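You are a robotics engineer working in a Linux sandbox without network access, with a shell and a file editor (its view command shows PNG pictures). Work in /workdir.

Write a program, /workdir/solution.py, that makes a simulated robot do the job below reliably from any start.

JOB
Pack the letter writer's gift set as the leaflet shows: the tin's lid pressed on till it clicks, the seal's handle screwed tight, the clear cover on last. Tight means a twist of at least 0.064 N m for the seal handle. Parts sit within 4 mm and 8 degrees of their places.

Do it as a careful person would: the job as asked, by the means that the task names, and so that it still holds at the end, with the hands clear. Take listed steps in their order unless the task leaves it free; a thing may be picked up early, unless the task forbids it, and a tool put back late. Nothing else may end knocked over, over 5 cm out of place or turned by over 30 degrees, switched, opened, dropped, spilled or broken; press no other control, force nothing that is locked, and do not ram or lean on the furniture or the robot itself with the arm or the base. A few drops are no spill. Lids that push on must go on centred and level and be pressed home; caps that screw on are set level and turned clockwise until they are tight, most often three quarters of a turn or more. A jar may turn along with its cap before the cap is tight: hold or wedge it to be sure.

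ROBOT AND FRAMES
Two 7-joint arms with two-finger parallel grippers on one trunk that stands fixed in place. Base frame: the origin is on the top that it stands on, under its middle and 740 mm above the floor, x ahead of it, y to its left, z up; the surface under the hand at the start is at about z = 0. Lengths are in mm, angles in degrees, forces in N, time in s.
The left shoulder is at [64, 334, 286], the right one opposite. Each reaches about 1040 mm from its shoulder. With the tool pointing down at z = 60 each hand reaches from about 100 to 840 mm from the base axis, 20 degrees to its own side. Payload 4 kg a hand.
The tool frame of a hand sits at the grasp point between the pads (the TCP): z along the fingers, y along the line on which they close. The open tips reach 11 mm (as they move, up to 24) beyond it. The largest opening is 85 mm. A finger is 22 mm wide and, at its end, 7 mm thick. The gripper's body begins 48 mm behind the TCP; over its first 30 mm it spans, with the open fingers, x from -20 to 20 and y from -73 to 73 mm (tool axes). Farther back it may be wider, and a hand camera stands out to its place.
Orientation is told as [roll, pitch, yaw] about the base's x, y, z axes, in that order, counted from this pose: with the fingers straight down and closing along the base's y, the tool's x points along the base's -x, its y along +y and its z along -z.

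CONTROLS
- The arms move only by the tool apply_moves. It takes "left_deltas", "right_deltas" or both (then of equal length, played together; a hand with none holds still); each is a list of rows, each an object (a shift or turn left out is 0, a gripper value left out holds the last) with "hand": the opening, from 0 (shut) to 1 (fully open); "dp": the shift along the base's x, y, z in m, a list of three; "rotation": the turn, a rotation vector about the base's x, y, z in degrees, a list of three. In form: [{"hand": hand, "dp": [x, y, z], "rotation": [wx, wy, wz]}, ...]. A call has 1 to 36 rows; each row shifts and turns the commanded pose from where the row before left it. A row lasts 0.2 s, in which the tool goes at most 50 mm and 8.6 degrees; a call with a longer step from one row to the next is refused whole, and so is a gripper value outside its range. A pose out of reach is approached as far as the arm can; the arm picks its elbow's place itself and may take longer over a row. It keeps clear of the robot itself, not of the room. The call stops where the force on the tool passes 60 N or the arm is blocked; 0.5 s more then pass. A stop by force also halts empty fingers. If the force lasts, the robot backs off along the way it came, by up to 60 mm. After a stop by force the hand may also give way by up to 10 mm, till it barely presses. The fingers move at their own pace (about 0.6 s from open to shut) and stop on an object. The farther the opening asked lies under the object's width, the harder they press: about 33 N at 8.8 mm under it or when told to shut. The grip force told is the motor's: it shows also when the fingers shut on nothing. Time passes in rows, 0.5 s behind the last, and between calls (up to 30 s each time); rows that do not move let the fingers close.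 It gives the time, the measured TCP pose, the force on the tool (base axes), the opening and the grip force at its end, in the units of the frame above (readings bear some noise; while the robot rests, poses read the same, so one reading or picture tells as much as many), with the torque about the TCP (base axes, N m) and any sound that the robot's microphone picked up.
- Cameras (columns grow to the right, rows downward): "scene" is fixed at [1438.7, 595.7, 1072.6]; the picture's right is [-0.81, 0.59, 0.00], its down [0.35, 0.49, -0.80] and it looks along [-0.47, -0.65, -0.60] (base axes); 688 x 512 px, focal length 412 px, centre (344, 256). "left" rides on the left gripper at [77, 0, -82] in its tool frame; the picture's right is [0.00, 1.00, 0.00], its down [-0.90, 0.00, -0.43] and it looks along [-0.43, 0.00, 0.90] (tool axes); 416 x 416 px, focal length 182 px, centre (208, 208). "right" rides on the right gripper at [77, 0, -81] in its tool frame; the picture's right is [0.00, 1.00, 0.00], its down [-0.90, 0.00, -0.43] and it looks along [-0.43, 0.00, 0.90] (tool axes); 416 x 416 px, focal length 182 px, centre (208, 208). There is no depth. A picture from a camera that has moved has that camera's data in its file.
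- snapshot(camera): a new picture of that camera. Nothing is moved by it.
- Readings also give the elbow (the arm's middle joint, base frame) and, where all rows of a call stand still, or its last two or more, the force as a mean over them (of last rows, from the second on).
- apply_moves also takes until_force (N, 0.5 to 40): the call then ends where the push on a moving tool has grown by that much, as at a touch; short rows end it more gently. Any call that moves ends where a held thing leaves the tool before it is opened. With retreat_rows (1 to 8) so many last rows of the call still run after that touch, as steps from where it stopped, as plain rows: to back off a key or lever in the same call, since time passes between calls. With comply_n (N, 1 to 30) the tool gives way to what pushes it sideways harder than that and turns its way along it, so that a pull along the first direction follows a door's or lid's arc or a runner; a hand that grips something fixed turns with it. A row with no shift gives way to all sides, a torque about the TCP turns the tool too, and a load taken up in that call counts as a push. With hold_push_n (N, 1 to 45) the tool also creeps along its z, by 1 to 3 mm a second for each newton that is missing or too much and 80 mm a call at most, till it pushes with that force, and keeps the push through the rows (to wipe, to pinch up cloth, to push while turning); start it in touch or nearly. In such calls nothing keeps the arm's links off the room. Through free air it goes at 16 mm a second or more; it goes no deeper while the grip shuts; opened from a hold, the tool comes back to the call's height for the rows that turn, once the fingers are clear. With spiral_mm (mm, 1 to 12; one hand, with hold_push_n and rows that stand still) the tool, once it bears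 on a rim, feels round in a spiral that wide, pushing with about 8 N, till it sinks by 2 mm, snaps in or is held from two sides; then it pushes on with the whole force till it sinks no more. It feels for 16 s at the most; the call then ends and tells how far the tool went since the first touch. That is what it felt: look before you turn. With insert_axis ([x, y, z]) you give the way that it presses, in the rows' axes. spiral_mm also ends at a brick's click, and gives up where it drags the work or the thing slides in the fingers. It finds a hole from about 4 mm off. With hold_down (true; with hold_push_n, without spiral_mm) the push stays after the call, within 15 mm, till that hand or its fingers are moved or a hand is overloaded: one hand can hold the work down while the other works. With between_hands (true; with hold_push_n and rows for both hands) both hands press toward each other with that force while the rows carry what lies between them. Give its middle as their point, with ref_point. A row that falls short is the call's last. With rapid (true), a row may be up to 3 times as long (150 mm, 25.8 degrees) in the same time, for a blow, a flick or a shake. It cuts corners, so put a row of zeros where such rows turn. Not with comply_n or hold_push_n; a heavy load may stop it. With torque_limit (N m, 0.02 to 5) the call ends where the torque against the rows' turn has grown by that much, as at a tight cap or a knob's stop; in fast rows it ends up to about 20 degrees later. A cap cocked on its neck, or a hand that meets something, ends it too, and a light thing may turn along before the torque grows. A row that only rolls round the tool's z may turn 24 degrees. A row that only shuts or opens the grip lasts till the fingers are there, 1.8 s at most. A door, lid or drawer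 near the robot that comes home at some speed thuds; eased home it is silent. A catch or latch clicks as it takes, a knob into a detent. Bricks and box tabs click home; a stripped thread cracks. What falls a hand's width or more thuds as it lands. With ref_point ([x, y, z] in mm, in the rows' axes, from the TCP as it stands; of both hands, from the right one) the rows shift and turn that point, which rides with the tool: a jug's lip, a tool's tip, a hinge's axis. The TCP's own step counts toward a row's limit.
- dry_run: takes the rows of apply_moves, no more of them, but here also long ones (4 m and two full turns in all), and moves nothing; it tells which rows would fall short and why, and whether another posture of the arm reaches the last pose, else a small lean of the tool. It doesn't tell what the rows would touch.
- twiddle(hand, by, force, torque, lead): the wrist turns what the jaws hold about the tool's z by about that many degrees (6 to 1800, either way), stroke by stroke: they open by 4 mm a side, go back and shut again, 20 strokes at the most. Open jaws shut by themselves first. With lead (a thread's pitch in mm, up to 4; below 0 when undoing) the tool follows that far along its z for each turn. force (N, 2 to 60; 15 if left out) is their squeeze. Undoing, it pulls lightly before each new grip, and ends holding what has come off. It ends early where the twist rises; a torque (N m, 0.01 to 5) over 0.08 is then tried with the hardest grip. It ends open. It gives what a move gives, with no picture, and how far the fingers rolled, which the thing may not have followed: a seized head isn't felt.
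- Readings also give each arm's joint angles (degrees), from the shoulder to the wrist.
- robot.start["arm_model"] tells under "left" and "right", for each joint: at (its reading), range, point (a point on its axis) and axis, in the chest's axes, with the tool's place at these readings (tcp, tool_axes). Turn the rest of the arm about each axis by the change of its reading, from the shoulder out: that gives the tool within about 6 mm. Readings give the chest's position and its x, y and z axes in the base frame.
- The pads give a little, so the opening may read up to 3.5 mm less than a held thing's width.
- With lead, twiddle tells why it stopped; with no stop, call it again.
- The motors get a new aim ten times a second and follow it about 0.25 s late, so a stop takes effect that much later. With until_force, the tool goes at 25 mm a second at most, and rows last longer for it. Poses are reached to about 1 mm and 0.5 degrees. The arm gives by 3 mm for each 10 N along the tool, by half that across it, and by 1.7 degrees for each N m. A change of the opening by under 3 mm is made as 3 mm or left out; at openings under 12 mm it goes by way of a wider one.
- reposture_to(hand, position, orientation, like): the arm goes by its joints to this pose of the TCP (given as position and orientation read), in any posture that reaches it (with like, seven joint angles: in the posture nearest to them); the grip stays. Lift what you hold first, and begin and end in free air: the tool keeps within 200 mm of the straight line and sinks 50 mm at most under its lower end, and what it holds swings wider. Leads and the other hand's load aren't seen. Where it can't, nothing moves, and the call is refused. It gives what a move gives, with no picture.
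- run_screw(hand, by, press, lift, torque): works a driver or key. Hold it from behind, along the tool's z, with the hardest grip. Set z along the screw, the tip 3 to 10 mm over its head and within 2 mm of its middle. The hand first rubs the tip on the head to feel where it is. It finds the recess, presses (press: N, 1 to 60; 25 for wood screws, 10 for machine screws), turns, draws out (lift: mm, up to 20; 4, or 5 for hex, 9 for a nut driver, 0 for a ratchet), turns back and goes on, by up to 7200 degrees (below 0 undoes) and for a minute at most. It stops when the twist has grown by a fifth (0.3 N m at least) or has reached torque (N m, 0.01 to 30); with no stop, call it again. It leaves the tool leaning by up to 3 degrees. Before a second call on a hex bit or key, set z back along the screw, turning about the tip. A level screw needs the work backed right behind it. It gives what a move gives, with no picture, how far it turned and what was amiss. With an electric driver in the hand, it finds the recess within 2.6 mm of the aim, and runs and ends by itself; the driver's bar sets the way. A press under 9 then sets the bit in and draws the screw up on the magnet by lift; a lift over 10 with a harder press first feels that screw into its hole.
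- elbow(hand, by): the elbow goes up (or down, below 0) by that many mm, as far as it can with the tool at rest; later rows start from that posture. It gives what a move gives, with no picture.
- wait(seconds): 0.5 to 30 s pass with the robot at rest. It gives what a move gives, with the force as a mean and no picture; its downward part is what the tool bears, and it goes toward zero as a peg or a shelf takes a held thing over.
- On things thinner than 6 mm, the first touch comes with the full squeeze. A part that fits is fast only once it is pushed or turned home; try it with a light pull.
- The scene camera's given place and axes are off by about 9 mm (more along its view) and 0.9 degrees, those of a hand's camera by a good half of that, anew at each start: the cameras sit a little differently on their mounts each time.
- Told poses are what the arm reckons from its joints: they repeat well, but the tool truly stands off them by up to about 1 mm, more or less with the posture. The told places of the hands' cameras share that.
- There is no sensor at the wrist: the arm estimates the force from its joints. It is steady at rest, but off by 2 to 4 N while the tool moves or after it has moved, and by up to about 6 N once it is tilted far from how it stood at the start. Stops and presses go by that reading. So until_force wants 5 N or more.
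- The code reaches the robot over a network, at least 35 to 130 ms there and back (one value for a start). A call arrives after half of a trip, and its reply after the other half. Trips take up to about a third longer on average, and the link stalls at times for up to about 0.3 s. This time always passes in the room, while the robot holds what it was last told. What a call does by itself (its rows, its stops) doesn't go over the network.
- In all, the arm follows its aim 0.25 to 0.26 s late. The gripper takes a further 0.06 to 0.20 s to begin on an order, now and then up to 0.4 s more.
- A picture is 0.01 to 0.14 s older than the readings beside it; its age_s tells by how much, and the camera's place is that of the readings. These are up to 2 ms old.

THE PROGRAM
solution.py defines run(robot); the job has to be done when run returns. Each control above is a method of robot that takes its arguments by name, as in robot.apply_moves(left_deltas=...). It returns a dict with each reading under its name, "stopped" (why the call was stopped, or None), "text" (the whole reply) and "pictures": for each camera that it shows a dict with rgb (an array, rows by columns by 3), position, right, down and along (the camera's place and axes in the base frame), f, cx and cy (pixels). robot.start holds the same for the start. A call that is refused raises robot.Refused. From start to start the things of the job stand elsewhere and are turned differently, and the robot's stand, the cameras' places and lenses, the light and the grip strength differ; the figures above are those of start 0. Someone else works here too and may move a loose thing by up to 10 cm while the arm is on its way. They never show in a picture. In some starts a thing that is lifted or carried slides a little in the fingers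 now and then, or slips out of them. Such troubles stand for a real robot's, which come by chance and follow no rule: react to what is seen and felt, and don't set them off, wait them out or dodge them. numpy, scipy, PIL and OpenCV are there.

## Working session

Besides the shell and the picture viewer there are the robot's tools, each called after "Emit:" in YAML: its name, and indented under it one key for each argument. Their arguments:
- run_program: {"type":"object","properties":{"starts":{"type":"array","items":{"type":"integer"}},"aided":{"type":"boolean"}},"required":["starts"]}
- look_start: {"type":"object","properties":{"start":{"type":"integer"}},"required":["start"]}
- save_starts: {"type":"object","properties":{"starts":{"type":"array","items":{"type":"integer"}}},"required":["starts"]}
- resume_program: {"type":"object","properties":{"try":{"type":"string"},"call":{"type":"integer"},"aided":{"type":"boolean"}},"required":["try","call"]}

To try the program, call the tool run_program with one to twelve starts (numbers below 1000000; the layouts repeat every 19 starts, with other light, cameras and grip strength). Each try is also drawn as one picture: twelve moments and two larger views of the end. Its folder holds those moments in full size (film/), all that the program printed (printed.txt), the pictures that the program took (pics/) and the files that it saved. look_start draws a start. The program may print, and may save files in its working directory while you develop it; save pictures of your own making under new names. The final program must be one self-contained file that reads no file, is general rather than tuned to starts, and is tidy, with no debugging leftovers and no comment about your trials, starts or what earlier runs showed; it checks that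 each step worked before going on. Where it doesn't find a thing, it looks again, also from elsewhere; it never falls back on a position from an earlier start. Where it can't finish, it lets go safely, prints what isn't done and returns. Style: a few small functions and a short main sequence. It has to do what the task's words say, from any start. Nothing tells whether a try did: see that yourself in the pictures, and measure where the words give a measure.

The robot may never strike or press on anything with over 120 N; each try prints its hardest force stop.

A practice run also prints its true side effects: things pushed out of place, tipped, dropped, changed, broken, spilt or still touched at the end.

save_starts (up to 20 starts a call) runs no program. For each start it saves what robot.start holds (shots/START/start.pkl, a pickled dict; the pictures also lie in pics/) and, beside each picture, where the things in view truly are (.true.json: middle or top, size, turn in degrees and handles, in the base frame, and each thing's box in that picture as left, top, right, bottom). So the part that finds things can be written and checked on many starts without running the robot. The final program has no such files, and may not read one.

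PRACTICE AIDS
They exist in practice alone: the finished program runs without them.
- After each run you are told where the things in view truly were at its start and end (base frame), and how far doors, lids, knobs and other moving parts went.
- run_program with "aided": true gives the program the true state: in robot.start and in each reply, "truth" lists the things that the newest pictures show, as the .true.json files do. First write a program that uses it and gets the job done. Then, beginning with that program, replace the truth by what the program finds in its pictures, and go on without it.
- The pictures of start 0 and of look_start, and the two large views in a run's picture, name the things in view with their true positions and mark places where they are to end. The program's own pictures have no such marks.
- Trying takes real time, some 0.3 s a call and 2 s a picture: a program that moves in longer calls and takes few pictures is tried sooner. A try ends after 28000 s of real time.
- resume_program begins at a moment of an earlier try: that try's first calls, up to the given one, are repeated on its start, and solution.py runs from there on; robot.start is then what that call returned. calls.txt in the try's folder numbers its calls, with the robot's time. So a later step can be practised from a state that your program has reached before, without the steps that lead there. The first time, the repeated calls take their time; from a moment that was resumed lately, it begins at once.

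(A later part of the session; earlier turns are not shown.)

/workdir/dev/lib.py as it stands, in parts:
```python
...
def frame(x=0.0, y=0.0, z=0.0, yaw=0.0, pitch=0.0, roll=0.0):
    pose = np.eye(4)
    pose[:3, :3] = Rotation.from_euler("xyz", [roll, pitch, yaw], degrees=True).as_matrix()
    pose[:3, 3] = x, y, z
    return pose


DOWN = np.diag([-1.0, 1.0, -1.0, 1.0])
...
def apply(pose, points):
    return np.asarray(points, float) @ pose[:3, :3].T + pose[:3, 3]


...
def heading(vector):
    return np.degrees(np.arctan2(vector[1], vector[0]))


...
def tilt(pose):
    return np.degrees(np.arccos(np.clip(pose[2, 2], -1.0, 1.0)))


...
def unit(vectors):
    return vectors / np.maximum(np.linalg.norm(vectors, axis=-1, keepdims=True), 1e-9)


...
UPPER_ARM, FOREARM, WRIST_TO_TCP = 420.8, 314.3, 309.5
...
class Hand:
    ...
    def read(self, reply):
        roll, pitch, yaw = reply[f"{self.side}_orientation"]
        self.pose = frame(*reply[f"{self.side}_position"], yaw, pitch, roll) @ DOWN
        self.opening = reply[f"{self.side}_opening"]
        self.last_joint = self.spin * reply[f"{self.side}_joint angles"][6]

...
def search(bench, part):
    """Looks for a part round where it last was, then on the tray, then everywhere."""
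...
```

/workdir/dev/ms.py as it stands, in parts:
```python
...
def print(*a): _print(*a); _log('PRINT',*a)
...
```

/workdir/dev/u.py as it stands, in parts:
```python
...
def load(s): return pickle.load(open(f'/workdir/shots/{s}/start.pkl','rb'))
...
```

View /workdir/pics/a.png

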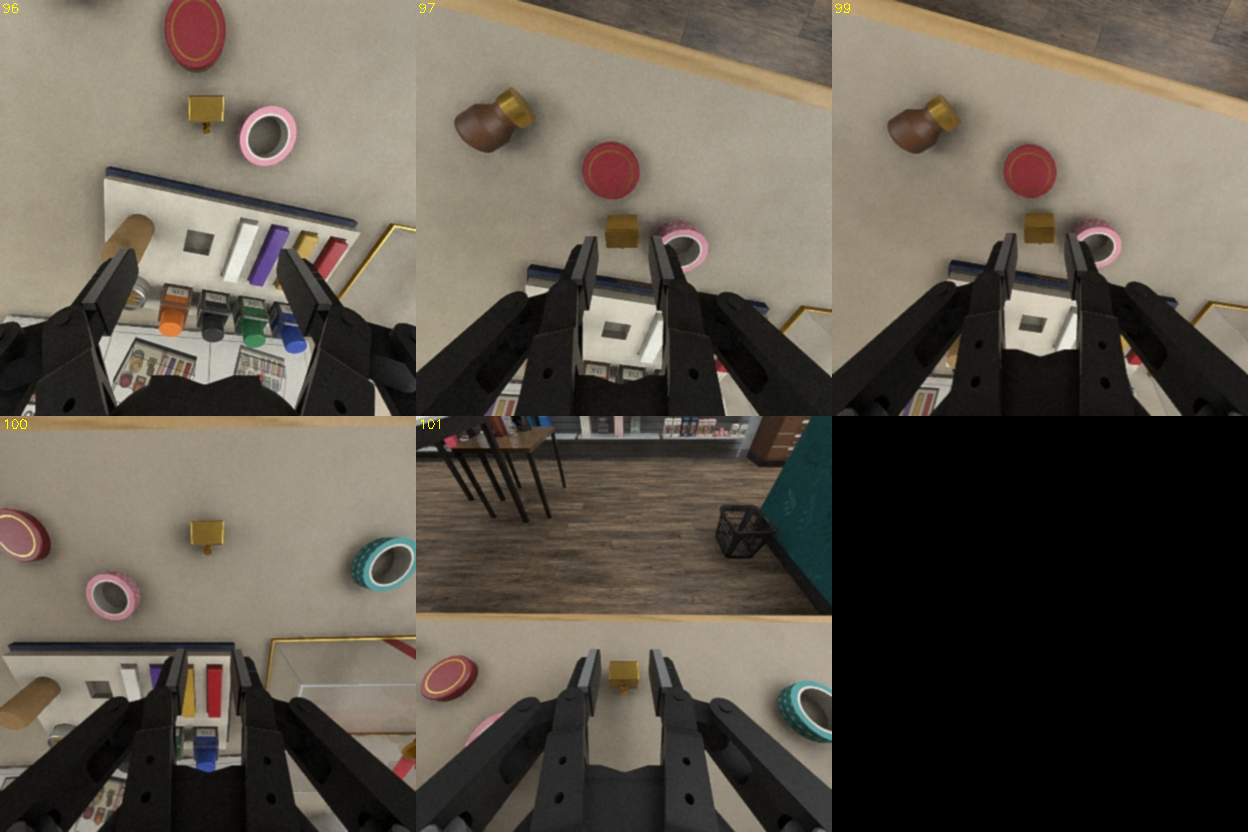

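```bash
cd /workdir/runs/018_start18; grep -E "o=\[[-0-9.]+, (59|60)\.[0-9], " log.txt | cut -c1-420 | head -40; python3 - <<'E'
import pickle
m=pickle.load(open('meta.pkl','rb'))
print(m[101]['rep'])
E
grep -n "CAL" log.txt; sed -n 1,5p calls.txt; grep -n "dry" calls.txt | head -3
```

```text
#321 [609|853] apply right n=12  p=[583.8, -93.8, 54.2] o=[0.1, 60.1, -179.5] F=[-1.6, 0.6, -1.1] op=34.0 g=0.1 q=[68, 62, 36, 126, -27, -42, -33] 
#323 [611|858] apply right n=6 {'until_force': 7.0} p=[584.7, -93.4, 29.3] o=[0.1, 59.9, -179.5] F=[-0.9, 0.1, 0.6] op=34.0 g=0.1 q=[68, 66, 34, 124, -28, -44, -34] stopped in row 6 (right hand): the force on the tool changed by as much as was asked; the commanded pose now lies on the row's line, as far along as the tool got
#324 [612|862] apply right n=1  p=[583.7, -93.7, 29.7] o=[0.0, 59.8, -179.6] F=[-0.7, -0.2, 0.3] op=40.1 g=0.0 q=[68, 65, 34, 124, -28, -44, -34] 
#325 [614|863] apply right n=2  p=[582.3, -94.5, 90.2] o=[0.1, 59.9, -179.4] F=[-1.6, 1.5, 0.3] op=40.1 g=0.0 q=[69, 56, 38, 127, -26, -38, -30] 
#326 [614|864] apply right n=1  p=[582.5, -94.3, 89.9] o=[0.1, 60.0, -179.5] F=[-1.6, 1.5, 0.3] op=40.1 g=0.0 q=[69, 56, 38, 127, -26, -38, -30] 
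#330 [629|881] apply left n=12  p=[586.4, -101.1, 99.7] o=[4.7, 60.2, -174.9] F=[0.0, -3.0, -0.4] op=33.6 g=0.3 q=[95, 76, 67, 97, -51, 7, -30] the left forearm leant on something, up to 64 N | hardest press of base, trunk or arm so far: 63 N | stops so far: 1 | stopped in row 12 (left hand): the arm was blocked (forearm on something outside); the commanded pose is now the measured one
#334 [644|903] apply right n=12  p=[583.9, -92.8, 53.3] o=[0.3, 60.0, -179.3] F=[-2.7, 1.7, -0.7] op=34.0 g=0.0 q=[64, 60, 30, 125, -31, -44, -26] hardest press of base, trunk or arm so far: 63 N | stops so far: 1
#336 [646|906] apply right n=6 {'until_force': 7.0} p=[584.7, -93.5, 29.1] o=[0.3, 59.8, -179.2] F=[-1.9, 0.2, -0.1] op=34.0 g=0.0 q=[63, 63, 28, 124, -32, -46, -27] hardest press of base, trunk or arm so far: 63 N | stops so far: 1 | stopped in row 6 (right hand): the force on the tool changed by as much as was asked; the commanded pose now lies on the row's line, as far along as the tool got
#337 [647|908] apply right n=1  p=[583.3, -93.2, 30.0] o=[0.3, 59.8, -179.2] F=[-1.5, 0.5, -0.2] op=40.1 g=0.0 q=[63, 63, 28, 124, -32, -47, -27] hardest press of base, trunk or arm so far: 63 N | stops so far: 1
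#338 [648|909] apply right n=2  p=[583.2, -94.1, 90.5] o=[0.3, 59.8, -179.2] F=[-1.7, -0.2, -0.2] op=40.1 g=0.0 q=[65, 54, 32, 127, -31, -41, -22] hardest press of base, trunk or arm so far: 63 N | stops so far: 1
#342 [663|926] apply left n=12  p=[586.8, -103.3, 96.3] o=[5.3, 60.2, -175.0] F=[-0.5, -3.1, 0.6] op=33.6 g=0.0 q=[95, 75, 66, 97, -50, 5, -31] the left forearm leant on something, up to 66 N | hardest press of base, trunk or arm so far: 64 N | stops so far: 2 | stopped in row 12 (left hand): the arm was blocked (forearm on something outside); the commanded pose is now the measured one
#451 [854|1249] apply right n=12  p=[583.9, -93.8, 53.7] o=[-0.1, 60.1, -178.7] F=[-0.9, -0.9, 0.2] op=33.6 g=0.2 q=[57, 57, 20, 126, -34, -50, -17] hardest press of base, trunk or arm so far: 64 N | stops so far: 2
#453 [856|1255] apply right n=6 {'until_force': 7.0} p=[585.0, -93.4, 29.2] o=[-0.1, 59.8, -178.6] F=[-1.4, -0.5, -0.5] op=33.6 g=0.1 q=[56, 61, 19, 124, -34, -52, -19] hardest press of base, trunk or arm so far: 64 N | stops so far: 2 | stopped in row 6 (right hand): the force on the tool changed by as much as was asked; the commanded pose now lies on the row's line, as far along as the tool got
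#454 [857|1258] apply right n=1  p=[584.0, -93.9, 29.7] o=[-0.1, 59.8, -178.6] F=[0.3, -0.6, 0.2] op=39.5 g=0.2 q=[56, 61, 19, 124, -34, -52, -19] hardest press of base, trunk or arm so far: 64 N | stops so far: 2
#455 [858|1261] apply right n=2  p=[583.4, -94.0, 90.3] o=[-0.1, 59.8, -178.6] F=[-2.0, 0.7, -0.1] op=39.5 g=0.0 q=[58, 51, 22, 127, -34, -46, -13] hardest press of base, trunk or arm so far: 64 N | stops so far: 2
#459 [871|1287] apply left n=12  p=[582.0, -102.6, 67.6] o=[2.9, 60.2, -177.1] F=[0.7, -3.1, 2.3] op=34.0 g=0.0 q=[94, 77, 62, 96, -8, 3, -73] the left forearm leant on something, up to 59 N | hardest press of base, trunk or arm so far: 64 N | stops so far: 2
#460 [872|1289] apply left n=1  p=[582.5, -103.1, 66.0] o=[2.3, 60.0, -178.0] F=[0.7, -3.6, 1.8] op=40.1 g=0.1 q=[94, 76, 62, 96, -8, 3, -73] the left forearm leant on something, up to 59 N | hardest press of base, trunk or arm so far: 64 N | stops so far: 2
#461 [873|1291] apply left n=1  p=[583.7, -94.0, 76.3] o=[-0.6, 59.8, 179.8] F=[-0.8, -3.4, 0.8] op=40.1 g=0.1 q=[93, 75, 62, 97, -7, 4, -71] the left forearm leant on something, up to 53 N | hardest press of base, trunk or arm so far: 64 N | stops so far: 2
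#462 [874|1293] apply left n=1  p=[583.7, -94.4, 76.5] o=[-0.5, 59.8, 179.9] F=[-0.9, -3.6, 0.7] op=46.0 g=0.0 q=[93, 75, 62, 97, -7, 4, -71] hardest press of base, trunk or arm so far: 64 N | stops so far: 2
#463 [875|1294] apply left n=1  p=[583.5, -94.6, 91.1] o=[-0.6, 59.7, 179.8] F=[-0.1, -3.4, 0.5] op=46.0 g=0.1 q=[93, 73, 62, 97, -6, 5, -70] hardest press of base, trunk or arm so far: 64 N | stops so far: 2
#467 [889|1320] apply right n=12  p=[583.7, -93.8, 54.0] o=[-0.4, 60.3, 180.0] F=[-1.0, 0.1, 0.3] op=33.6 g=0.1 q=[61, 59, 25, 125, -34, -47, -22] hardest press of base, trunk or arm so far: 64 N | stops so far: 2
#469 [891|1325] apply right n=6 {'until_force': 7.0} p=[584.3, -93.2, 29.4] o=[0.3, 59.7, -178.9] F=[-1.4, -0.3, -2.2] op=33.6 g=0.0 q=[60, 62, 24, 124, -33, -49, -23] hardest press of base, trunk or arm so far: 64 N | stops so far: 2 | stopped in row 6 (right hand): the force on the tool changed by as much as was asked; the commanded pose now lies on the row's line, as far along as the tool got
#470 [892|1329] apply right n=1  p=[583.5, -93.7, 29.5] o=[0.3, 59.7, -178.9] F=[-0.1, 0.1, -1.3] op=39.5 g=0.0 q=[60, 62, 24, 124, -33, -49, -23] hardest press of base, trunk or arm so far: 64 N | stops so far: 2
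#471 [893|1332] apply right n=2  p=[582.9, -93.4, 89.7] o=[0.4, 59.7, -178.9] F=[-0.1, 1.2, -0.7] op=39.5 g=0.0 q=[62, 52, 27, 126, -33, -43, -18] hardest press of base, trunk or arm so far: 64 N | stops so far: 2
#475 [908|1359] apply left n=12  p=[588.0, -101.9, 86.9] o=[5.3, 60.2, -175.0] F=[1.3, -3.0, 0.4] op=34.0 g=0.2 q=[93, 74, 63, 97, -26, 3, -54] the left forearm leant on something, up to 59 N | hardest press of base, trunk or arm so far: 64 N | stops so far: 3 | stopped in row 12 (left hand): the arm was blocked (forearm on something outside); the commanded pose is now the measured one
#479 [922|1388] apply right n=12  p=[583.5, -93.2, 54.3] o=[0.2, 60.4, -179.1] F=[-1.3, -0.1, -1.3] op=33.6 g=0.0 q=[60, 58, 24, 125, -34, -48, -20] hardest press of base, trunk or arm so far: 64 N | stops so far: 3
#481 [924|1394] apply right n=6 {'until_force': 7.0} p=[584.5, -94.1, 30.0] o=[0.3, 60.1, -179.1] F=[-1.2, 0.2, -0.8] op=33.6 g=0.1 q=[59, 62, 23, 124, -34, -50, -22] hardest press of base, trunk or arm so far: 64 N | stops so far: 3 | stopped in row 6 (right hand): the force on the tool changed by as much as was asked; the commanded pose now lies on the row's line, as far along as the tool got
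#482 [925|1398] apply right n=1  p=[583.7, -93.4, 30.3] o=[0.3, 60.1, -179.1] F=[-0.5, -0.4, -0.4] op=39.5 g=0.0 q=[59, 62, 23, 124, -34, -50, -22] hardest press of base, trunk or arm so far: 64 N | stops so far: 3
#483 [926|1401] apply right n=2  p=[583.0, -94.3, 89.9] o=[0.3, 60.1, -179.0] F=[-0.9, 0.3, -0.4] op=39.5 g=0.0 q=[61, 52, 26, 127, -34, -44, -16] hardest press of base, trunk or arm so far: 64 N | stops so far: 3
#487 [941|1431] apply left n=12  p=[586.5, -103.7, 90.4] o=[5.2, 60.2, -175.0] F=[-0.6, -2.4, 1.0] op=34.0 g=0.1 q=[94, 75, 64, 97, -33, 4, -47] the left forearm leant on something, up to 66 N | hardest press of base, trunk or arm so far: 66 N | stops so far: 4 | stopped in row 12 (left hand): the arm was blocked (forearm on something outside); the commanded pose is now the measured one
{'stopped': None, 'clock': 608.7, 'left_position': [435.2, 466.7, 340.1], 'left_orientation': [-0.2, -0.2, -160.0], 'left_wrist_force': [0.7, -0.5, 0.1], 'left_moment': [-0.18, 0.01, -0.04], 'left_opening': 39.5, 'left_gripper_force': 0.0, 'left_joint angles': [30.1, 21.0, 71.9, 88.0, -19.8, 85.6, 22.3], 'left_elbow': [200.9, 259.9, 676.0], 'right_position': [583.8, -93.8, 54.2], 'right_orientation': [0.1, 60.1, -179.5], 'right_wrist_force': [-1.6, 0.6, -1.1], 'right_moment': [-0.08, -0.34, 0.02], 'right_opening': 34.0, 'right_gripper_force': 0.1, 'right_joint angles': [68.5, 61.9, 36.0, 125.5, -27.0, -41.8, -33.2], 'right_elbow': [203.0, 15.0, 481.2], "right joints allow a turn about the tool's z of": [260.0, -220.0], 'chest position': [-0.0, -0.1, 285.9], 'chest axes': [[1.0, 0.0, 0.0], [0.0, 1.0, 0.0], [0.0, 0.0, 1.0]]}
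16:CAL left [ 2.72 -1.76  6.13  0.04 -0.71 -0.08] [419.54  -1.66] 0.04 0
31:CAL right [ 0.18 -1.09 -2.16  0.13 -0.39 -0.19] [419.34  -0.93] 0.12 0
1 1.3 s dry_run
2 6.9 s apply_moves
3 6.9 s dry_run
4 11.1 s apply_moves
5 11.1 s snapshot
1:1 1.3 s dry_run
3:3 6.9 s dry_run
6:6 11.2 s dry_run
```

View /workdir/runs/018_start18/film.png

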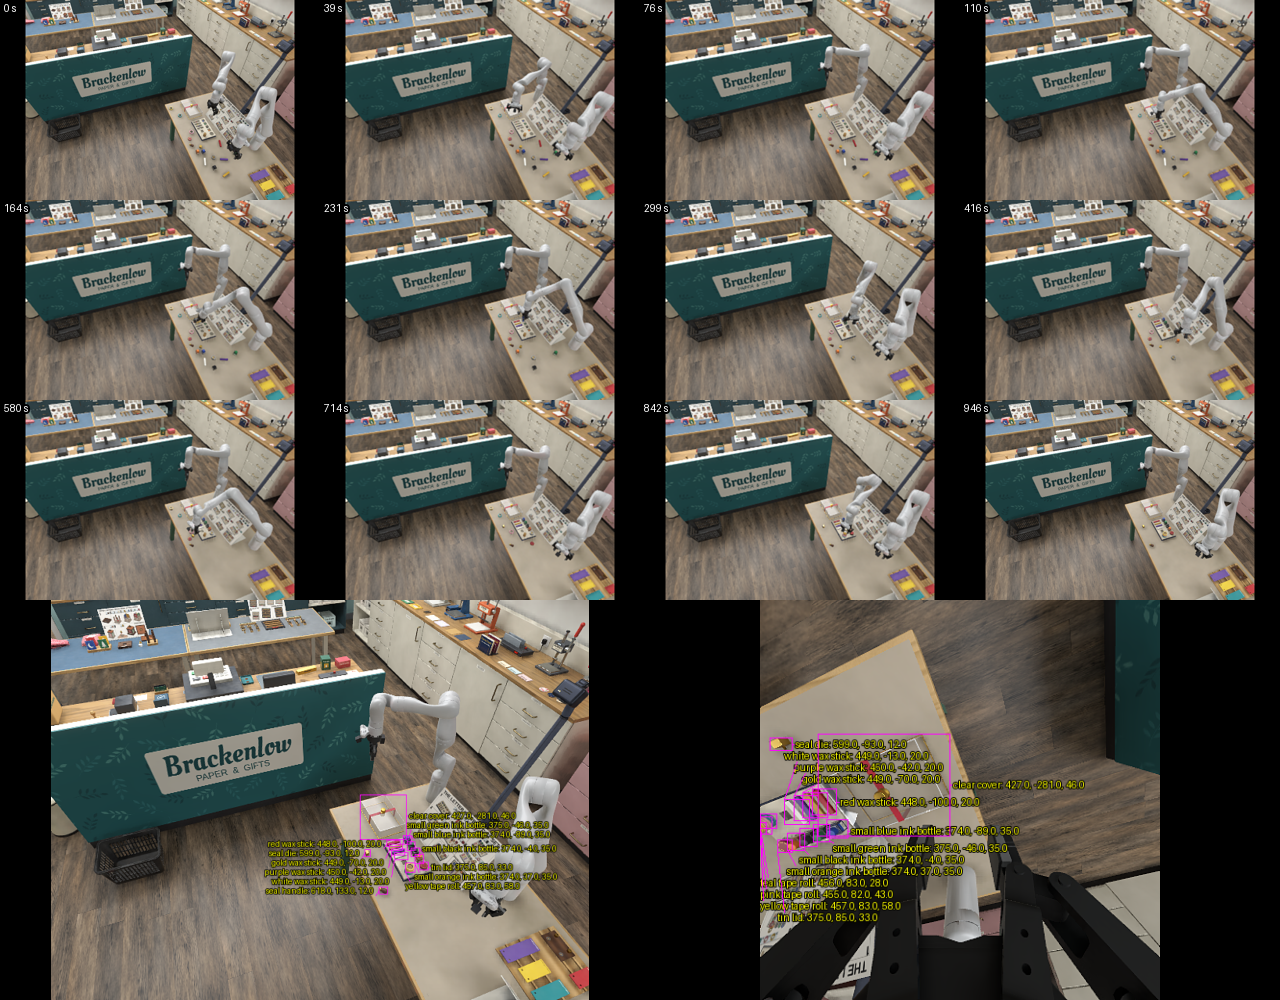

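```bash
cd /workdir/dev; cat > t40.py <<'E'
import glob,re,collections,numpy as np
H=collections.Counter(); odd=[]
for f in sorted(glob.glob('../runs/01[2-9]*/log.txt')):
    L=open(f).read().split('\n')
    for i,l in enumerate(L):
        m=re.search(r"n=(\d+) \{'until_force'.*stopped in row (\d+)",l)
        if "until_force" in l and L[i+1].startswith('   felt'):
            z=float(L[i+1].replace(']',' ').split()[-1])
            H[(round(z),'none' if not m else 'last' if m[1]==m[2] else 'early')]+=1
            if m and 4.9<z<8: odd.append((f[8:20],l[:170],z))
for k in sorted(H): print(k,H[k])
for o in odd: print(o)
E
python3 t40.py
```

```text
(-2, 'none') 1
(-1, 'none') 162
(0, 'last') 2
(0, 'none') 989
(1, 'last') 2
(1, 'none') 69
(2, 'last') 11
(2, 'none') 19
(3, 'last') 144
(3, 'none') 56
(4, 'last') 75
(4, 'none') 5
(5, 'last') 22
(5, 'none') 1
(6, 'last') 42
(7, 'last') 25
(8, 'last') 12
(8, 'none') 1
(9, 'last') 12
(10, 'early') 2
(10, 'last') 71
(11, 'early') 2
(11, 'last') 12
(12, 'early') 1
(12, 'last') 1
(14, 'early') 3
(14, 'last') 4
(15, 'early') 1
(16, 'early') 4
(19, 'early') 2
(20, 'early') 7
(21, 'early') 1
(24, 'early') 2
(26, 'early') 2
(28, 'early') 1
(29, 'early') 1
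(31, 'early') 1
(42, 'early') 1
(46, 'early') 1
('013_start11/', "#193 [305|616] apply left n=3 {'until_force': 7.0} p=[437.3, -82.3, 50.5] o=[-0.2, 0.1, 135.6] F=[-0.3, -0.1, 3.2] op=23.9 g=27.0 q=[39, 50, -16, 80, 16, 51, -15] stopped", 5.0)
('013_start11/', "#262 [491|1061] apply right n=3 {'until_force': 7.0} p=[345.1, -95.4, 63.0] o=[-0.2, -0.2, -75.1] F=[-0.1, -0.2, 1.7] op=0.0 g=22.7 q=[21, 34, -25, 119, 26, 33, 40] stopp", 5.7)
('013_start14/', "#243 [392|739] apply left n=9 {'until_force': 7.0} p=[376.3, -5.6, 55.4] o=[4.4, -2.3, 90.1] F=[-1.1, -0.4, 2.1] op=30.0 g=26.0 q=[49, 42, 5, 97, -6, 46, 50] stopped in r", 7.7)
('013_start14/', "#392 [731|1318] apply left n=3 {'until_force': 7.0} p=[374.6, 85.4, 63.0] o=[-0.1, 0.1, 89.7] F=[-0.5, 2.8, 2.3] op=0.0 g=16.2 q=[-5, 60, -73, 113, -114, -65, 172] stoppe", 5.7)
('013_start17/', "#225 [440|910] apply left n=3 {'until_force': 7.0} p=[375.1, 85.1, 63.4] o=[0.2, -0.1, 89.8] F=[1.3, 0.8, 0.1] op=0.0 g=26.5 q=[31, 34, -9, 114, 9, 33, 44] stopped in row", 6.1)
('013_start2/l', "#274 [492|1064] apply left n=3 {'until_force': 7.0} p=[345.6, -90.8, 63.4] o=[0.2, 0.1, 132.3] F=[-1.2, 0.1, 0.3] op=0.0 g=33.7 q=[51, 43, -7, 92, 6, 45, -13] stopped in ", 6.1)
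('013_start4/l', "#240 [460|992] apply left n=3 {'until_force': 7.0} p=[346.8, -97.9, 62.7] o=[-0.1, -0.1, 135.0] F=[-0.4, 1.3, 0.5] op=0.0 g=15.1 q=[53, 44, -5, 90, 5, 46, -15] stopped in", 5.4)
('013_start8/l', "#246 [442|835] apply left n=4 {'until_force': 7.0} p=[449.3, 28.6, 79.4] o=[0.0, 0.3, 150.1] F=[0.3, -2.1, 1.0] op=23.2 g=29.5 q=[29, 40, -13, 95, 12, 46, -18] stopped in", 7.6)
('013_start8/l', "#250 [446|845] apply left n=4 {'until_force': 7.0} p=[449.8, 28.4, 78.8] o=[0.0, 0.0, 150.1] F=[1.2, -2.7, 2.6] op=23.2 g=29.2 q=[29, 41, -13, 94, 12, 46, -18] stopped in", 7.0)
('013_start8/l', "#254 [450|856] apply left n=4 {'until_force': 7.0} p=[448.1, 29.1, 79.3] o=[0.0, 0.0, 150.1] F=[1.0, -1.9, 1.6] op=23.2 g=29.6 q=[29, 41, -13, 95, 12, 46, -18] stopped in", 7.5)
('013_start8/l', "#258 [453|865] apply left n=4 {'until_force': 7.0} p=[447.9, 27.4, 79.4] o=[0.0, 0.0, 150.1] F=[-0.4, 0.3, 3.0] op=23.2 g=29.6 q=[30, 41, -13, 95, 12, 46, -18] stopped in", 7.6)
('013_start8/l', "#262 [457|875] apply left n=4 {'until_force': 7.0} p=[449.7, 30.4, 79.1] o=[0.0, 0.0, 150.1] F=[0.7, -0.9, 4.9] op=23.2 g=29.2 q=[29, 41, -13, 95, 12, 46, -17] stopped in", 7.3)
('013_start8/l', "#287 [575|1151] apply left n=3 {'until_force': 7.0} p=[380.2, 91.6, 62.9] o=[0.0, -0.2, 86.2] F=[1.7, -1.8, 3.9] op=0.0 g=29.8 q=[22, 36, -21, 114, 22, 35, 36] stopped in", 5.6)
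('014_start1/l', "#125 [210|356] apply left n=9 {'until_force': 7.0} p=[375.5, -46.2, 53.9] o=[0.1, 0.0, 89.8] F=[-0.6, -2.3, 1.8] op=30.0 g=31.3 q=[41, 43, -14, 96, 14, 43, 28] stopped in", 6.3)
('014_start1/l', "#233 [462|726] apply left n=3 {'until_force': 7.0} p=[375.2, 85.6, 63.3] o=[0.2, -0.2, 89.9] F=[-1.9, -2.1, -0.3] op=0.0 g=29.0 q=[46, 33, 11, 114, -11, 34, 63] stopped i", 6.0)
('014_start10/', "#100 [152|269] apply left n=5 {'until_force': 7.0} p=[451.8, -10.7, 51.3] o=[0.0, 0.2, 179.8] F=[-0.3, -1.3, 2.3] op=14.7 g=24.0 q=[45, 45, 7, 90, -7, 45, -35] stopped in", 5.4)
('014_start10/', "#234 [433|704] apply left n=3 {'until_force': 7.0} p=[375.9, 86.8, 62.7] o=[0.0, 0.0, 89.7] F=[-0.5, -1.6, 1.9] op=0.0 g=20.9 q=[23, 35, -20, 114, 21, 34, 33] stopped in ", 5.4)
('014_start3/l', "#208 [357|559] apply left n=4 {'until_force': 7.0} p=[451.5, -72.5, 80.3] o=[0.2, 0.3, 150.5] F=[0.2, -0.5, -0.3] op=24.0 g=31.5 q=[45, 47, -1, 79, 1, 54, -17] stopped in", 7.7)
('014_start3/l', "#212 [360|565] apply left n=4 {'until_force': 7.0} p=[453.2, -73.5, 79.3] o=[0.2, 0.1, 150.0] F=[-0.7, -0.8, -0.5] op=24.0 g=31.3 q=[45, 47, -1, 79, 1, 54, -16] stopped i", 6.7)
('014_start3/l', "#216 [364|571] apply left n=4 {'until_force': 7.0} p=[450.8, -71.7, 79.7] o=[0.3, -0.3, 150.0] F=[-0.4, -1.3, 1.4] op=23.5 g=31.1 q=[45, 47, -1, 79, 1, 54, -16] stopped i", 7.1)
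('014_start3/l', "#220 [367|578] apply left n=4 {'until_force': 7.0} p=[450.0, -73.7, 79.4] o=[-0.4, 0.0, 150.4] F=[0.6, -0.8, 0.2] op=23.5 g=30.7 q=[46, 47, -1, 79, 1, 54, -17] stopped in", 6.8)
('014_start3/l', "#246 [487|767] apply left n=3 {'until_force': 7.0} p=[376.7, -12.0, 63.2] o=[-0.1, 0.1, 89.6] F=[-0.5, 0.1, 1.4] op=0.0 g=22.0 q=[36, 40, -17, 101, 17, 41, 28] stopped in", 5.9)
('014_start5/l', "#293 [461|712] apply right n=4 {'until_force': 7.0} p=[450.0, 27.9, 79.6] o=[-0.2, 0.2, -149.9] F=[-0.1, -1.7, 0.3] op=24.0 g=41.6 q=[35, 44, -12, 87, 11, 50, -21] stoppe", 7.7)
('014_start5/l', "#319 [579|891] apply left n=3 {'until_force': 7.0} p=[373.5, 84.9, 63.1] o=[-0.1, -0.2, 90.0] F=[1.8, 0.8, 1.7] op=0.0 g=33.1 q=[172, -62, 104, 116, 69, 67, -10] stopped ", 5.8)
('014_start6/l', "#349 [587|927] apply right n=3 {'until_force': 7.0} p=[337.1, -78.8, 63.4] o=[0.2, 0.1, -142.5] F=[1.4, 2.3, 3.3] op=0.0 g=19.2 q=[37, 32, -7, 119, 8, 30, -12] stopped in", 6.1)
('014_start9/l', "#227 [446|730] apply left n=3 {'until_force': 7.0} p=[344.5, -97.2, 63.0] o=[0.0, -0.4, 135.0] F=[2.1, -1.0, 0.7] op=0.0 g=20.9 q=[70, 45, 23, 91, -21, 49, 6] stopped in ", 5.7)
('015_start12/', "#68 [127|203] apply right n=5 {'until_force': 7.0} p=[600.6, -427.9, 33.2] o=[-1.9, 1.8, 179.8] F=[0.9, 0.6, -0.4] op=14.7 g=26.8 q=[-18, 50, -11, 85, 9, 45, 5] stopped i", 6.1)
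('015_start12/', "#136 [245|374] apply right n=5 {'until_force': 7.0} p=[560.5, -65.9, 37.2] o=[0.1, 34.8, 179.8] F=[0.1, -0.4, 0.7] op=30.1 g=32.6 q=[63, 50, 35, 113, 28, -4, -73] stopped", 7.5)
('015_start12/', "#390 [749|1294] apply left n=5 {'until_force': 7.0} p=[454.1, -68.3, 79.9] o=[-0.2, 0.3, 150.0] F=[1.3, -1.3, 3.1] op=24.0 g=31.4 q=[20, 59, -54, 78, -131, -67, 131] stop", 7.3)
('015_start12/', "#402 [760|1320] apply left n=5 {'until_force': 7.0} p=[453.4, -67.2, 80.0] o=[0.1, 0.4, 149.5] F=[1.9, -0.8, 3.1] op=24.0 g=32.2 q=[19, 59, -55, 79, -130, -67, 131] stopp", 7.4)
('015_start12/', "#427 [799|1398] apply left n=5 {'until_force': 7.0} p=[454.0, -68.1, 79.6] o=[-0.2, 0.5, 119.8] F=[2.1, 1.1, 3.4] op=23.7 g=32.8 q=[16, 64, -65, 79, -121, -73, 156] stopp", 7.1)
('015_start12/', "#444 [813|1436] apply left n=5 {'until_force': 7.0} p=[454.3, -67.4, 79.2] o=[0.2, -0.4, 119.9] F=[-0.6, 1.2, 2.2] op=23.7 g=32.4 q=[16, 65, -66, 78, -121, -74, 156] stop", 6.7)
('015_start12/', "#469 [852|1520] apply left n=5 {'until_force': 7.0} p=[453.2, -67.9, 79.2] o=[0.0, 0.4, 179.9] F=[0.6, 2.4, 4.0] op=23.7 g=31.8 q=[20, 58, -52, 79, -132, -66, 102] stoppe", 7.6)
('015_start12/', "#473 [856|1530] apply left n=5 {'until_force': 7.0} p=[454.0, -68.2, 78.9] o=[0.3, 0.0, 179.4] F=[-0.4, 1.2, 1.8] op=23.7 g=31.6 q=[20, 58, -53, 79, -132, -66, 102] stopp", 7.3)
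('015_start12/', "#481 [864|1550] apply left n=5 {'until_force': 7.0} p=[452.6, -68.8, 78.9] o=[0.0, 0.1, 179.6] F=[-0.4, 1.0, 2.7] op=23.7 g=31.9 q=[20, 59, -53, 78, -132, -67, 102] stopp", 7.3)
('015_start12/', "#485 [868|1560] apply left n=5 {'until_force': 7.0} p=[452.8, -67.4, 78.7] o=[0.4, 0.4, -179.8] F=[0.5, 1.0, 0.4] op=23.7 g=31.7 q=[19, 58, -53, 79, -131, -66, 101] stopp", 7.1)
('015_start12/', "#489 [871|1571] apply left n=5 {'until_force': 7.0} p=[453.9, -68.3, 78.3] o=[-0.1, -0.4, 179.7] F=[-1.1, 0.2, 2.1] op=23.7 g=31.7 q=[20, 59, -54, 78, -132, -67, 102] sto", 6.7)
('015_start12/', "#580 [1012|1857] apply left n=3 {'until_force': 7.0} p=[375.9, -11.2, 63.6] o=[0.1, -0.2, 89.6] F=[-0.1, -0.5, 3.2] op=0.0 g=23.1 q=[8, 74, -84, 100, -106, -82, 165] stop", 6.3)
('015_start12/', "#759 [1308|2487] apply right n=7 {'until_force': 7.0} p=[452.6, -64.7, 79.4] o=[0.1, 0.1, -119.5] F=[1.3, -0.3, 4.6] op=23.2 g=31.5 q=[41, 38, 10, 99, -9, 44, 35] stopped", 6.8)
('015_start12/', "#802 [1368|2629] apply right n=7 {'until_force': 7.0} p=[452.1, -65.0, 79.4] o=[0.1, -0.1, -119.8] F=[0.8, -0.4, -0.6] op=23.2 g=31.0 q=[36, 38, 3, 99, -3, 43, 29] stoppe", 6.5)
('015_start12/', "#814 [1380|2660] apply right n=7 {'until_force': 7.0} p=[450.9, -65.8, 79.3] o=[0.3, 0.3, -119.3] F=[1.4, -0.8, 0.6] op=23.2 g=31.0 q=[35, 38, 2, 100, -2, 42, 28] stopped", 6.4)
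('015_start12/', "#885 [1482|2890] apply right n=7 {'until_force': 7.0} p=[449.7, -65.0, 79.7] o=[0.6, 0.0, -89.6] F=[1.9, 0.6, 1.5] op=23.2 g=31.5 q=[32, 38, -3, 100, 3, 42, 53] stopped i", 7.3)
('015_start12/', "#889 [1486|2899] apply right n=7 {'until_force': 7.0} p=[450.7, -64.4, 79.4] o=[0.3, -0.1, -89.6] F=[1.6, -2.6, -1.0] op=23.2 g=32.2 q=[32, 38, -4, 99, 4, 43, 53] stopped", 7.0)
('015_start12/', "#925 [1542|3020] apply left n=7 {'until_force': 7.0} p=[451.6, -66.0, 79.3] o=[-0.2, 0.3, 120.4] F=[-0.2, 1.3, 2.0] op=23.2 g=32.7 q=[14, 69, -74, 79, -114, -79, 152] sto", 6.9)
('015_start12/', "#937 [1554|3052] apply left n=7 {'until_force': 7.0} p=[451.5, -66.0, 78.4] o=[0.0, 0.0, 120.4] F=[-1.7, 1.0, 3.3] op=23.2 g=31.6 q=[14, 68, -73, 79, -115, -78, 152] stop", 6.0)
('015_start12/', "#941 [1558|3061] apply left n=7 {'until_force': 7.0} p=[451.6, -67.7, 78.3] o=[0.0, -0.1, 120.3] F=[-1.3, 1.4, 2.5] op=23.2 g=31.7 q=[15, 68, -72, 78, -115, -78, 153] sto", 5.9)
('015_start12/', "#964 [1599|3133] apply left n=7 {'until_force': 7.0} p=[451.2, -65.2, 80.2] o=[-0.2, 0.1, 120.3] F=[1.6, 1.0, 3.1] op=23.2 g=31.7 q=[15, 67, -70, 79, -117, -76, 153] stop", 7.9)
('015_start12/', "#968 [1603|3142] apply left n=7 {'until_force': 7.0} p=[451.7, -66.1, 79.7] o=[0.0, -0.2, 120.8] F=[-1.4, 0.8, 1.5] op=23.2 g=31.4 q=[15, 67, -70, 78, -118, -77, 153] sto", 7.4)
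('015_start12/', "#980 [1616|3169] apply left n=7 {'until_force': 7.0} p=[451.6, -65.4, 79.5] o=[0.2, 0.1, 120.5] F=[-1.0, 0.3, 3.2] op=23.2 g=31.8 q=[15, 66, -69, 79, -118, -76, 154] stop", 7.2)
('015_start12/', "#984 [1620|3178] apply left n=7 {'until_force': 7.0} p=[451.4, -66.6, 79.4] o=[-0.2, -0.1, 120.5] F=[-1.2, 1.1, 3.0] op=23.2 g=31.5 q=[15, 66, -69, 79, -118, -76, 154] st", 7.1)
('015_start13/', "#238 [406|627] apply right n=5 {'until_force': 7.0} p=[388.2, 180.0, 42.4] o=[0.3, -4.3, -90.0] F=[-1.7, 1.2, 2.7] op=29.9 g=21.2 q=[51, 59, -17, 63, 19, 64, 21] stopped ", 7.7)
('015_start13/', "#291 [490|781] apply left n=5 {'until_force': 7.0} p=[567.3, 28.0, 32.4] o=[0.1, -6.4, 89.6] F=[-0.3, -0.2, 0.8] op=23.9 g=22.2 q=[28, 57, -12, 68, 18, 60, 46] stopped in", 5.8)
('015_start13/', "#376 [709|1226] apply left n=9 {'until_force': 7.0} p=[372.1, 85.3, 56.1] o=[-0.3, 0.3, 89.9] F=[1.1, 0.7, 1.4] op=38.4 g=20.4 q=[25, 36, -19, 115, 20, 32, 33] stopped in", 5.2)
('015_start13/', "#380 [714|1242] apply left n=9 {'until_force': 7.0} p=[372.7, 84.1, 56.8] o=[0.2, 0.2, 90.4] F=[0.3, 3.8, 2.1] op=38.4 g=19.6 q=[24, 36, -19, 114, 20, 33, 33] stopped in ", 5.9)
('015_start13/', "#384 [718|1256] apply left n=9 {'until_force': 7.0} p=[372.0, 85.7, 56.7] o=[0.2, 0.2, 89.9] F=[0.6, 0.4, 2.4] op=38.4 g=19.2 q=[24, 36, -20, 114, 20, 33, 33] stopped in ", 5.8)
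('015_start13/', "#388 [723|1269] apply left n=9 {'until_force': 7.0} p=[372.1, 85.3, 56.6] o=[0.2, -0.1, 90.2] F=[0.8, 1.8, 2.1] op=38.4 g=19.1 q=[24, 36, -20, 114, 21, 33, 32] stopped in", 5.7)
('015_start13/', "#392 [728|1284] apply left n=9 {'until_force': 7.0} p=[373.0, 84.7, 56.6] o=[-0.1, -0.1, 89.8] F=[1.8, 0.4, 2.9] op=38.4 g=18.4 q=[24, 36, -20, 114, 21, 33, 32] stopped i", 5.7)
('015_start13/', "#400 [738|1314] apply left n=9 {'until_force': 7.0} p=[372.3, 86.3, 57.1] o=[0.0, -0.1, 89.7] F=[-0.8, 2.1, 1.7] op=38.4 g=19.4 q=[24, 36, -20, 114, 22, 33, 32] stopped i", 6.2)
('015_start13/', "#403 [746|1333] apply left n=5 {'until_force': 7.0} p=[313.1, 445.0, 27.8] o=[-0.1, 0.0, 150.2] F=[0.3, 0.5, 1.8] op=38.4 g=18.7 q=[-28, 31, -5, 138, 13, 11, 41] stopped ", 6.9)
('015_start13/', "#444 [813|1466] apply left n=3 {'until_force': 7.0} p=[372.9, 85.8, 62.5] o=[0.2, 0.1, 89.8] F=[1.0, 1.8, 0.8] op=0.0 g=17.1 q=[24, 35, -19, 114, 19, 34, 34] stopped in r", 5.2)
('015_start16/', "#102 [159|281] apply right n=5 {'until_force': 7.0} p=[529.4, -21.9, 32.7] o=[-0.2, 49.7, -179.5] F=[1.9, -2.7, 2.8] op=30.0 g=37.7 q=[90, 68, 56, 120, 15, -17, -85] stop", 5.5)
('015_start16/', "#188 [314|528] apply left n=5 {'until_force': 7.0} p=[370.1, 75.8, 27.9] o=[-0.7, 63.4, 92.1] F=[1.7, 2.2, 1.3] op=30.0 g=31.1 q=[-45, 88, -55, 130, 46, -2, 66] stopped i", 6.0)
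('015_start16/', "#271 [529|992] apply left n=3 {'until_force': 7.0} p=[342.2, -92.6, 63.0] o=[0.3, -0.1, 130.7] F=[-0.9, -0.2, 2.6] op=0.0 g=29.0 q=[75, 46, 31, 93, -29, 50, 18] stopped i", 5.7)
('015_start16/', "#323 [621|1210] apply right n=5 {'until_force': 7.0} p=[487.6, 39.7, 26.5] o=[1.4, -2.7, -149.6] F=[1.3, -0.6, -1.4] op=41.0 g=31.0 q=[49, 54, 16, 76, -14, 54, 0] stopped", 5.0)
('015_start18/', "#108 [178|291] apply right n=6 {'until_force': 7.0} p=[449.7, -70.5, 51.3] o=[-0.2, -0.1, -179.7] F=[-0.9, -0.5, 0.1] op=14.8 g=30.1 q=[44, 41, 16, 102, -17, 40, -18] sto", 5.4)
('015_start18/', "#424 [666|1162] apply left n=6 {'until_force': 7.0} p=[373.6, 81.3, 57.9] o=[0.0, 0.1, 90.1] F=[-1.9, 0.4, 2.6] op=38.0 g=27.1 q=[53, 35, 20, 115, -21, 34, 72] stopped in", 6.6)
('015_start18/', "#432 [673|1185] apply left n=6 {'until_force': 7.0} p=[373.5, 81.7, 58.8] o=[0.0, 0.3, 90.0] F=[0.0, 0.6, 4.1] op=38.0 g=27.3 q=[51, 34, 18, 115, -20, 33, 71] stopped in ", 7.5)
('015_start18/', "#436 [677|1197] apply left n=6 {'until_force': 7.0} p=[373.4, 81.5, 57.7] o=[0.0, 0.0, 90.5] F=[2.0, -2.2, 0.7] op=38.0 g=27.0 q=[51, 35, 18, 115, -19, 33, 69] heard: sna", 6.4)
('015_start18/', "#440 [681|1206] apply left n=6 {'until_force': 7.0} p=[373.8, 82.1, 57.2] o=[0.1, -0.1, 90.5] F=[-0.2, 0.6, 2.5] op=38.0 g=26.8 q=[50, 35, 17, 115, -18, 33, 68] stopped i", 5.9)
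('015_start18/', "#444 [685|1216] apply left n=6 {'until_force': 7.0} p=[372.8, 80.7, 57.2] o=[0.2, 0.1, 90.1] F=[-0.2, 0.7, 1.3] op=38.0 g=26.2 q=[50, 34, 16, 115, -17, 33, 68] stopped in", 5.9)
('015_start18/', "#448 [688|1228] apply left n=6 {'until_force': 7.0} p=[372.9, 83.4, 57.2] o=[-0.2, 0.4, 90.5] F=[-0.6, -2.8, 2.3] op=38.0 g=26.8 q=[49, 34, 15, 116, -16, 32, 67] stopped ", 5.9)
('017_start12/', "#420 [880|1506] apply left n=9 {'until_force': 7.0} p=[450.0, 219.3, 28.8] o=[-0.4, 40.1, 90.2] F=[0.8, 1.4, 0.2] op=24.0 g=26.2 q=[-26, 50, -18, 116, -48, 35, 147] stopp", 6.7)
('017_start15/', "#98 [213|396] apply left n=5 {'until_force': 7.0} p=[561.4, 329.9, 30.1] o=[0.0, 26.9, 179.8] F=[-2.1, -0.3, 4.0] op=15.2 g=24.7 q=[1, 40, 1, 123, 5, -10, -5] stopped in ", 5.0)
('017_start15/', "#151 [310|576] apply left n=5 {'until_force': 7.0} p=[508.1, 271.3, 36.0] o=[0.1, 4.1, 134.9] F=[0.9, 0.0, 3.7] op=16.1 g=27.5 q=[0, 40, -7, 108, 4, 29, 36] stopped in ro", 5.6)
('017_start15/', "#198 [404|757] apply left n=5 {'until_force': 7.0} p=[452.6, -10.7, 51.9] o=[-0.2, 0.3, -179.7] F=[-0.6, 0.7, 1.9] op=14.7 g=24.9 q=[58, 47, 28, 91, -27, 49, -20] stopped", 6.0)
('017_start15/', "#202 [408|766] apply left n=5 {'until_force': 7.0} p=[453.5, -10.5, 51.1] o=[0.2, 0.0, -179.7] F=[-1.5, 1.4, 1.9] op=14.7 g=25.0 q=[57, 47, 28, 91, -27, 49, -19] stopped ", 5.2)
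('017_start15/', "#297 [580|1105] apply right n=5 {'until_force': 7.0} p=[355.1, 188.9, 43.0] o=[16.3, -14.5, -94.4] F=[-1.0, -1.3, 2.4] op=31.2 g=26.5 q=[80, 62, 23, 61, 0, 68, 21] stoppe", 7.2)
('017_start15/', "#316 [622|1173] apply left n=9 {'until_force': 7.0} p=[376.1, -45.2, 53.5] o=[-0.2, 0.2, 90.7] F=[-0.1, 0.6, 4.3] op=29.9 g=31.3 q=[56, 42, 10, 97, -10, 42, 49] stopped i", 5.7)
('017_start15/', "#522 [1049|1797] apply left n=3 {'until_force': 7.0} p=[376.3, 85.7, 63.2] o=[-0.1, 0.0, 90.3] F=[-0.7, 0.3, 5.0] op=0.0 g=22.7 q=[58, 35, 28, 115, -28, 36, 79] stopped i", 5.9)
('017_start7/l', "#273 [551|1073] apply left n=8 {'until_force': 7.0} p=[255.6, -14.0, 31.6] o=[-0.3, -45.0, -134.6] F=[-0.5, 0.9, 0.1] op=30.0 g=23.4 q=[40, 51, 17, 116, -69, 62, -11] sto", 5.1)
('017_start7/l', "#435 [887|1611] apply left n=3 {'until_force': 7.0} p=[345.9, -100.3, 63.3] o=[-0.3, -0.1, 134.6] F=[0.4, -0.9, 1.2] op=0.0 g=14.4 q=[62, 44, 10, 90, -9, 47, -4] stopped ", 6.0)
('018_start14/', "#201 [419|545] apply left n=5 {'until_force': 7.0} p=[540.3, 197.2, 36.2] o=[0.0, -40.2, 90.0] F=[-2.0, -1.2, 2.7] op=30.0 g=22.4 q=[50, 62, 30, 76, 9, 67, 55] stopped in", 5.3)
('018_start14/', "#381 [806|1079] apply left n=3 {'until_force': 7.0} p=[374.4, 85.4, 63.0] o=[0.1, 0.1, 90.1] F=[-1.8, 0.8, 3.3] op=0.0 g=16.0 q=[56, 35, 26, 115, -26, 36, 77] stopped in ", 5.7)
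('018_start18/', "#305 [578|809] apply left n=6 {'until_force': 7.0} p=[562.0, 41.6, 32.0] o=[0.1, 0.1, -167.8] F=[0.8, -0.4, 0.9] op=34.0 g=0.0 q=[54, 61, 50, 78, -49, 64, -10] stopped in", 6.3)
('018_start18/', "#323 [611|858] apply right n=6 {'until_force': 7.0} p=[584.7, -93.4, 29.3] o=[0.1, 59.9, -179.5] F=[-0.9, 0.1, 0.6] op=34.0 g=0.1 q=[68, 66, 34, 124, -28, -44, -34] stopp", 6.2)
('018_start18/', "#336 [646|906] apply right n=6 {'until_force': 7.0} p=[584.7, -93.5, 29.1] o=[0.3, 59.8, -179.2] F=[-1.9, 0.2, -0.1] op=34.0 g=0.0 q=[63, 63, 28, 124, -32, -46, -27] hard", 6.0)
('018_start18/', "#387 [747|1040] apply left n=3 {'until_force': 7.0} p=[374.5, 83.9, 63.3] o=[0.0, 0.0, 89.7] F=[1.2, 0.4, 2.2] op=0.0 g=28.3 q=[35, 33, -4, 114, 4, 33, 49] hardest press ", 6.0)
('018_start18/', "#453 [856|1255] apply right n=6 {'until_force': 7.0} p=[585.0, -93.4, 29.2] o=[-0.1, 59.8, -178.6] F=[-1.4, -0.5, -0.5] op=33.6 g=0.1 q=[56, 61, 19, 124, -34, -52, -19] h", 6.1)
('018_start18/', "#469 [891|1325] apply right n=6 {'until_force': 7.0} p=[584.3, -93.2, 29.4] o=[0.3, 59.7, -178.9] F=[-1.4, -0.3, -2.2] op=33.6 g=0.0 q=[60, 62, 24, 124, -33, -49, -23] ha", 6.3)
('018_start18/', "#481 [924|1394] apply right n=6 {'until_force': 7.0} p=[584.5, -94.1, 30.0] o=[0.3, 60.1, -179.1] F=[-1.2, 0.2, -0.8] op=33.6 g=0.1 q=[59, 62, 23, 124, -34, -50, -22] har", 6.9)
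```

```bash
cd /workdir/dev; cat > t41.py <<'E'
import glob,pickle,numpy as np,u
from lib import *
st=u.load(0); 
for s in ('left','right'):
    m=st['arm_model'][s]; print(s,{k:np.round(v,1).tolist() for k,v in m.items()})
rows=[]
for f in sorted(glob.glob('../runs/01[2-9]*/meta.pkl')):
    for m in pickle.load(open(f,'rb')):
        s=m['side']; r=m['rep']
        if s+'_elbow' not in r: continue
        ro,p,y=r[s+'_orientation']; pose=frame(*r[s+'_position'],y,p,ro)@DOWN
        S=np.array([*st['arm_model'][s]['point'][0][:2],286]); W=apply(pose,[0,0,-WRIST_TO_TCP])-S; E=np.array(r[s+'_elbow'])-S
        a=unit(W); up=unit(np.array([0,0,1.])-a*a[2]); side=np.cross(up,a)
        sw=np.degrees(np.arctan2(E@side,E@up))*(-1 if s=='left' else 1)
        rows.append((s=='left',sw,np.linalg.norm(W),heading(W)*(-1 if s=='left' else 1),W[2]+286,tilt(pose@DOWN)))
R=np.array(rows)
for l in (0,1):
    X=R[R[:,0]==l]; print('left' if l else 'right',len(X),np.percentile(X[:,1],[0,1,10,50,90,99,100]).round(0))
    for lo in range(-60,100,20):
        Y=X[(X[:,3]>=lo)&(X[:,3]<lo+20)]
        if len(Y): print('  bearing inward',lo,len(Y),np.percentile(Y[:,1],[0,10,50,90,100]).round(0))
E
python3 t41.py
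```

```text
Traceback (most recent call last):
  File "/workdir/dev/t41.py", line 5, in <module>
    m=st['arm_model'][s]; print(s,{k:np.round(v,1).tolist() for k,v in m.items()})
                                     ~~~~~~~~^^^^^
numpy._core._exceptions._UFuncOutputCastingError: Cannot cast ufunc 'multiply' output from dtype('float64') to dtype('bool') with casting rule 'same_kind'
```

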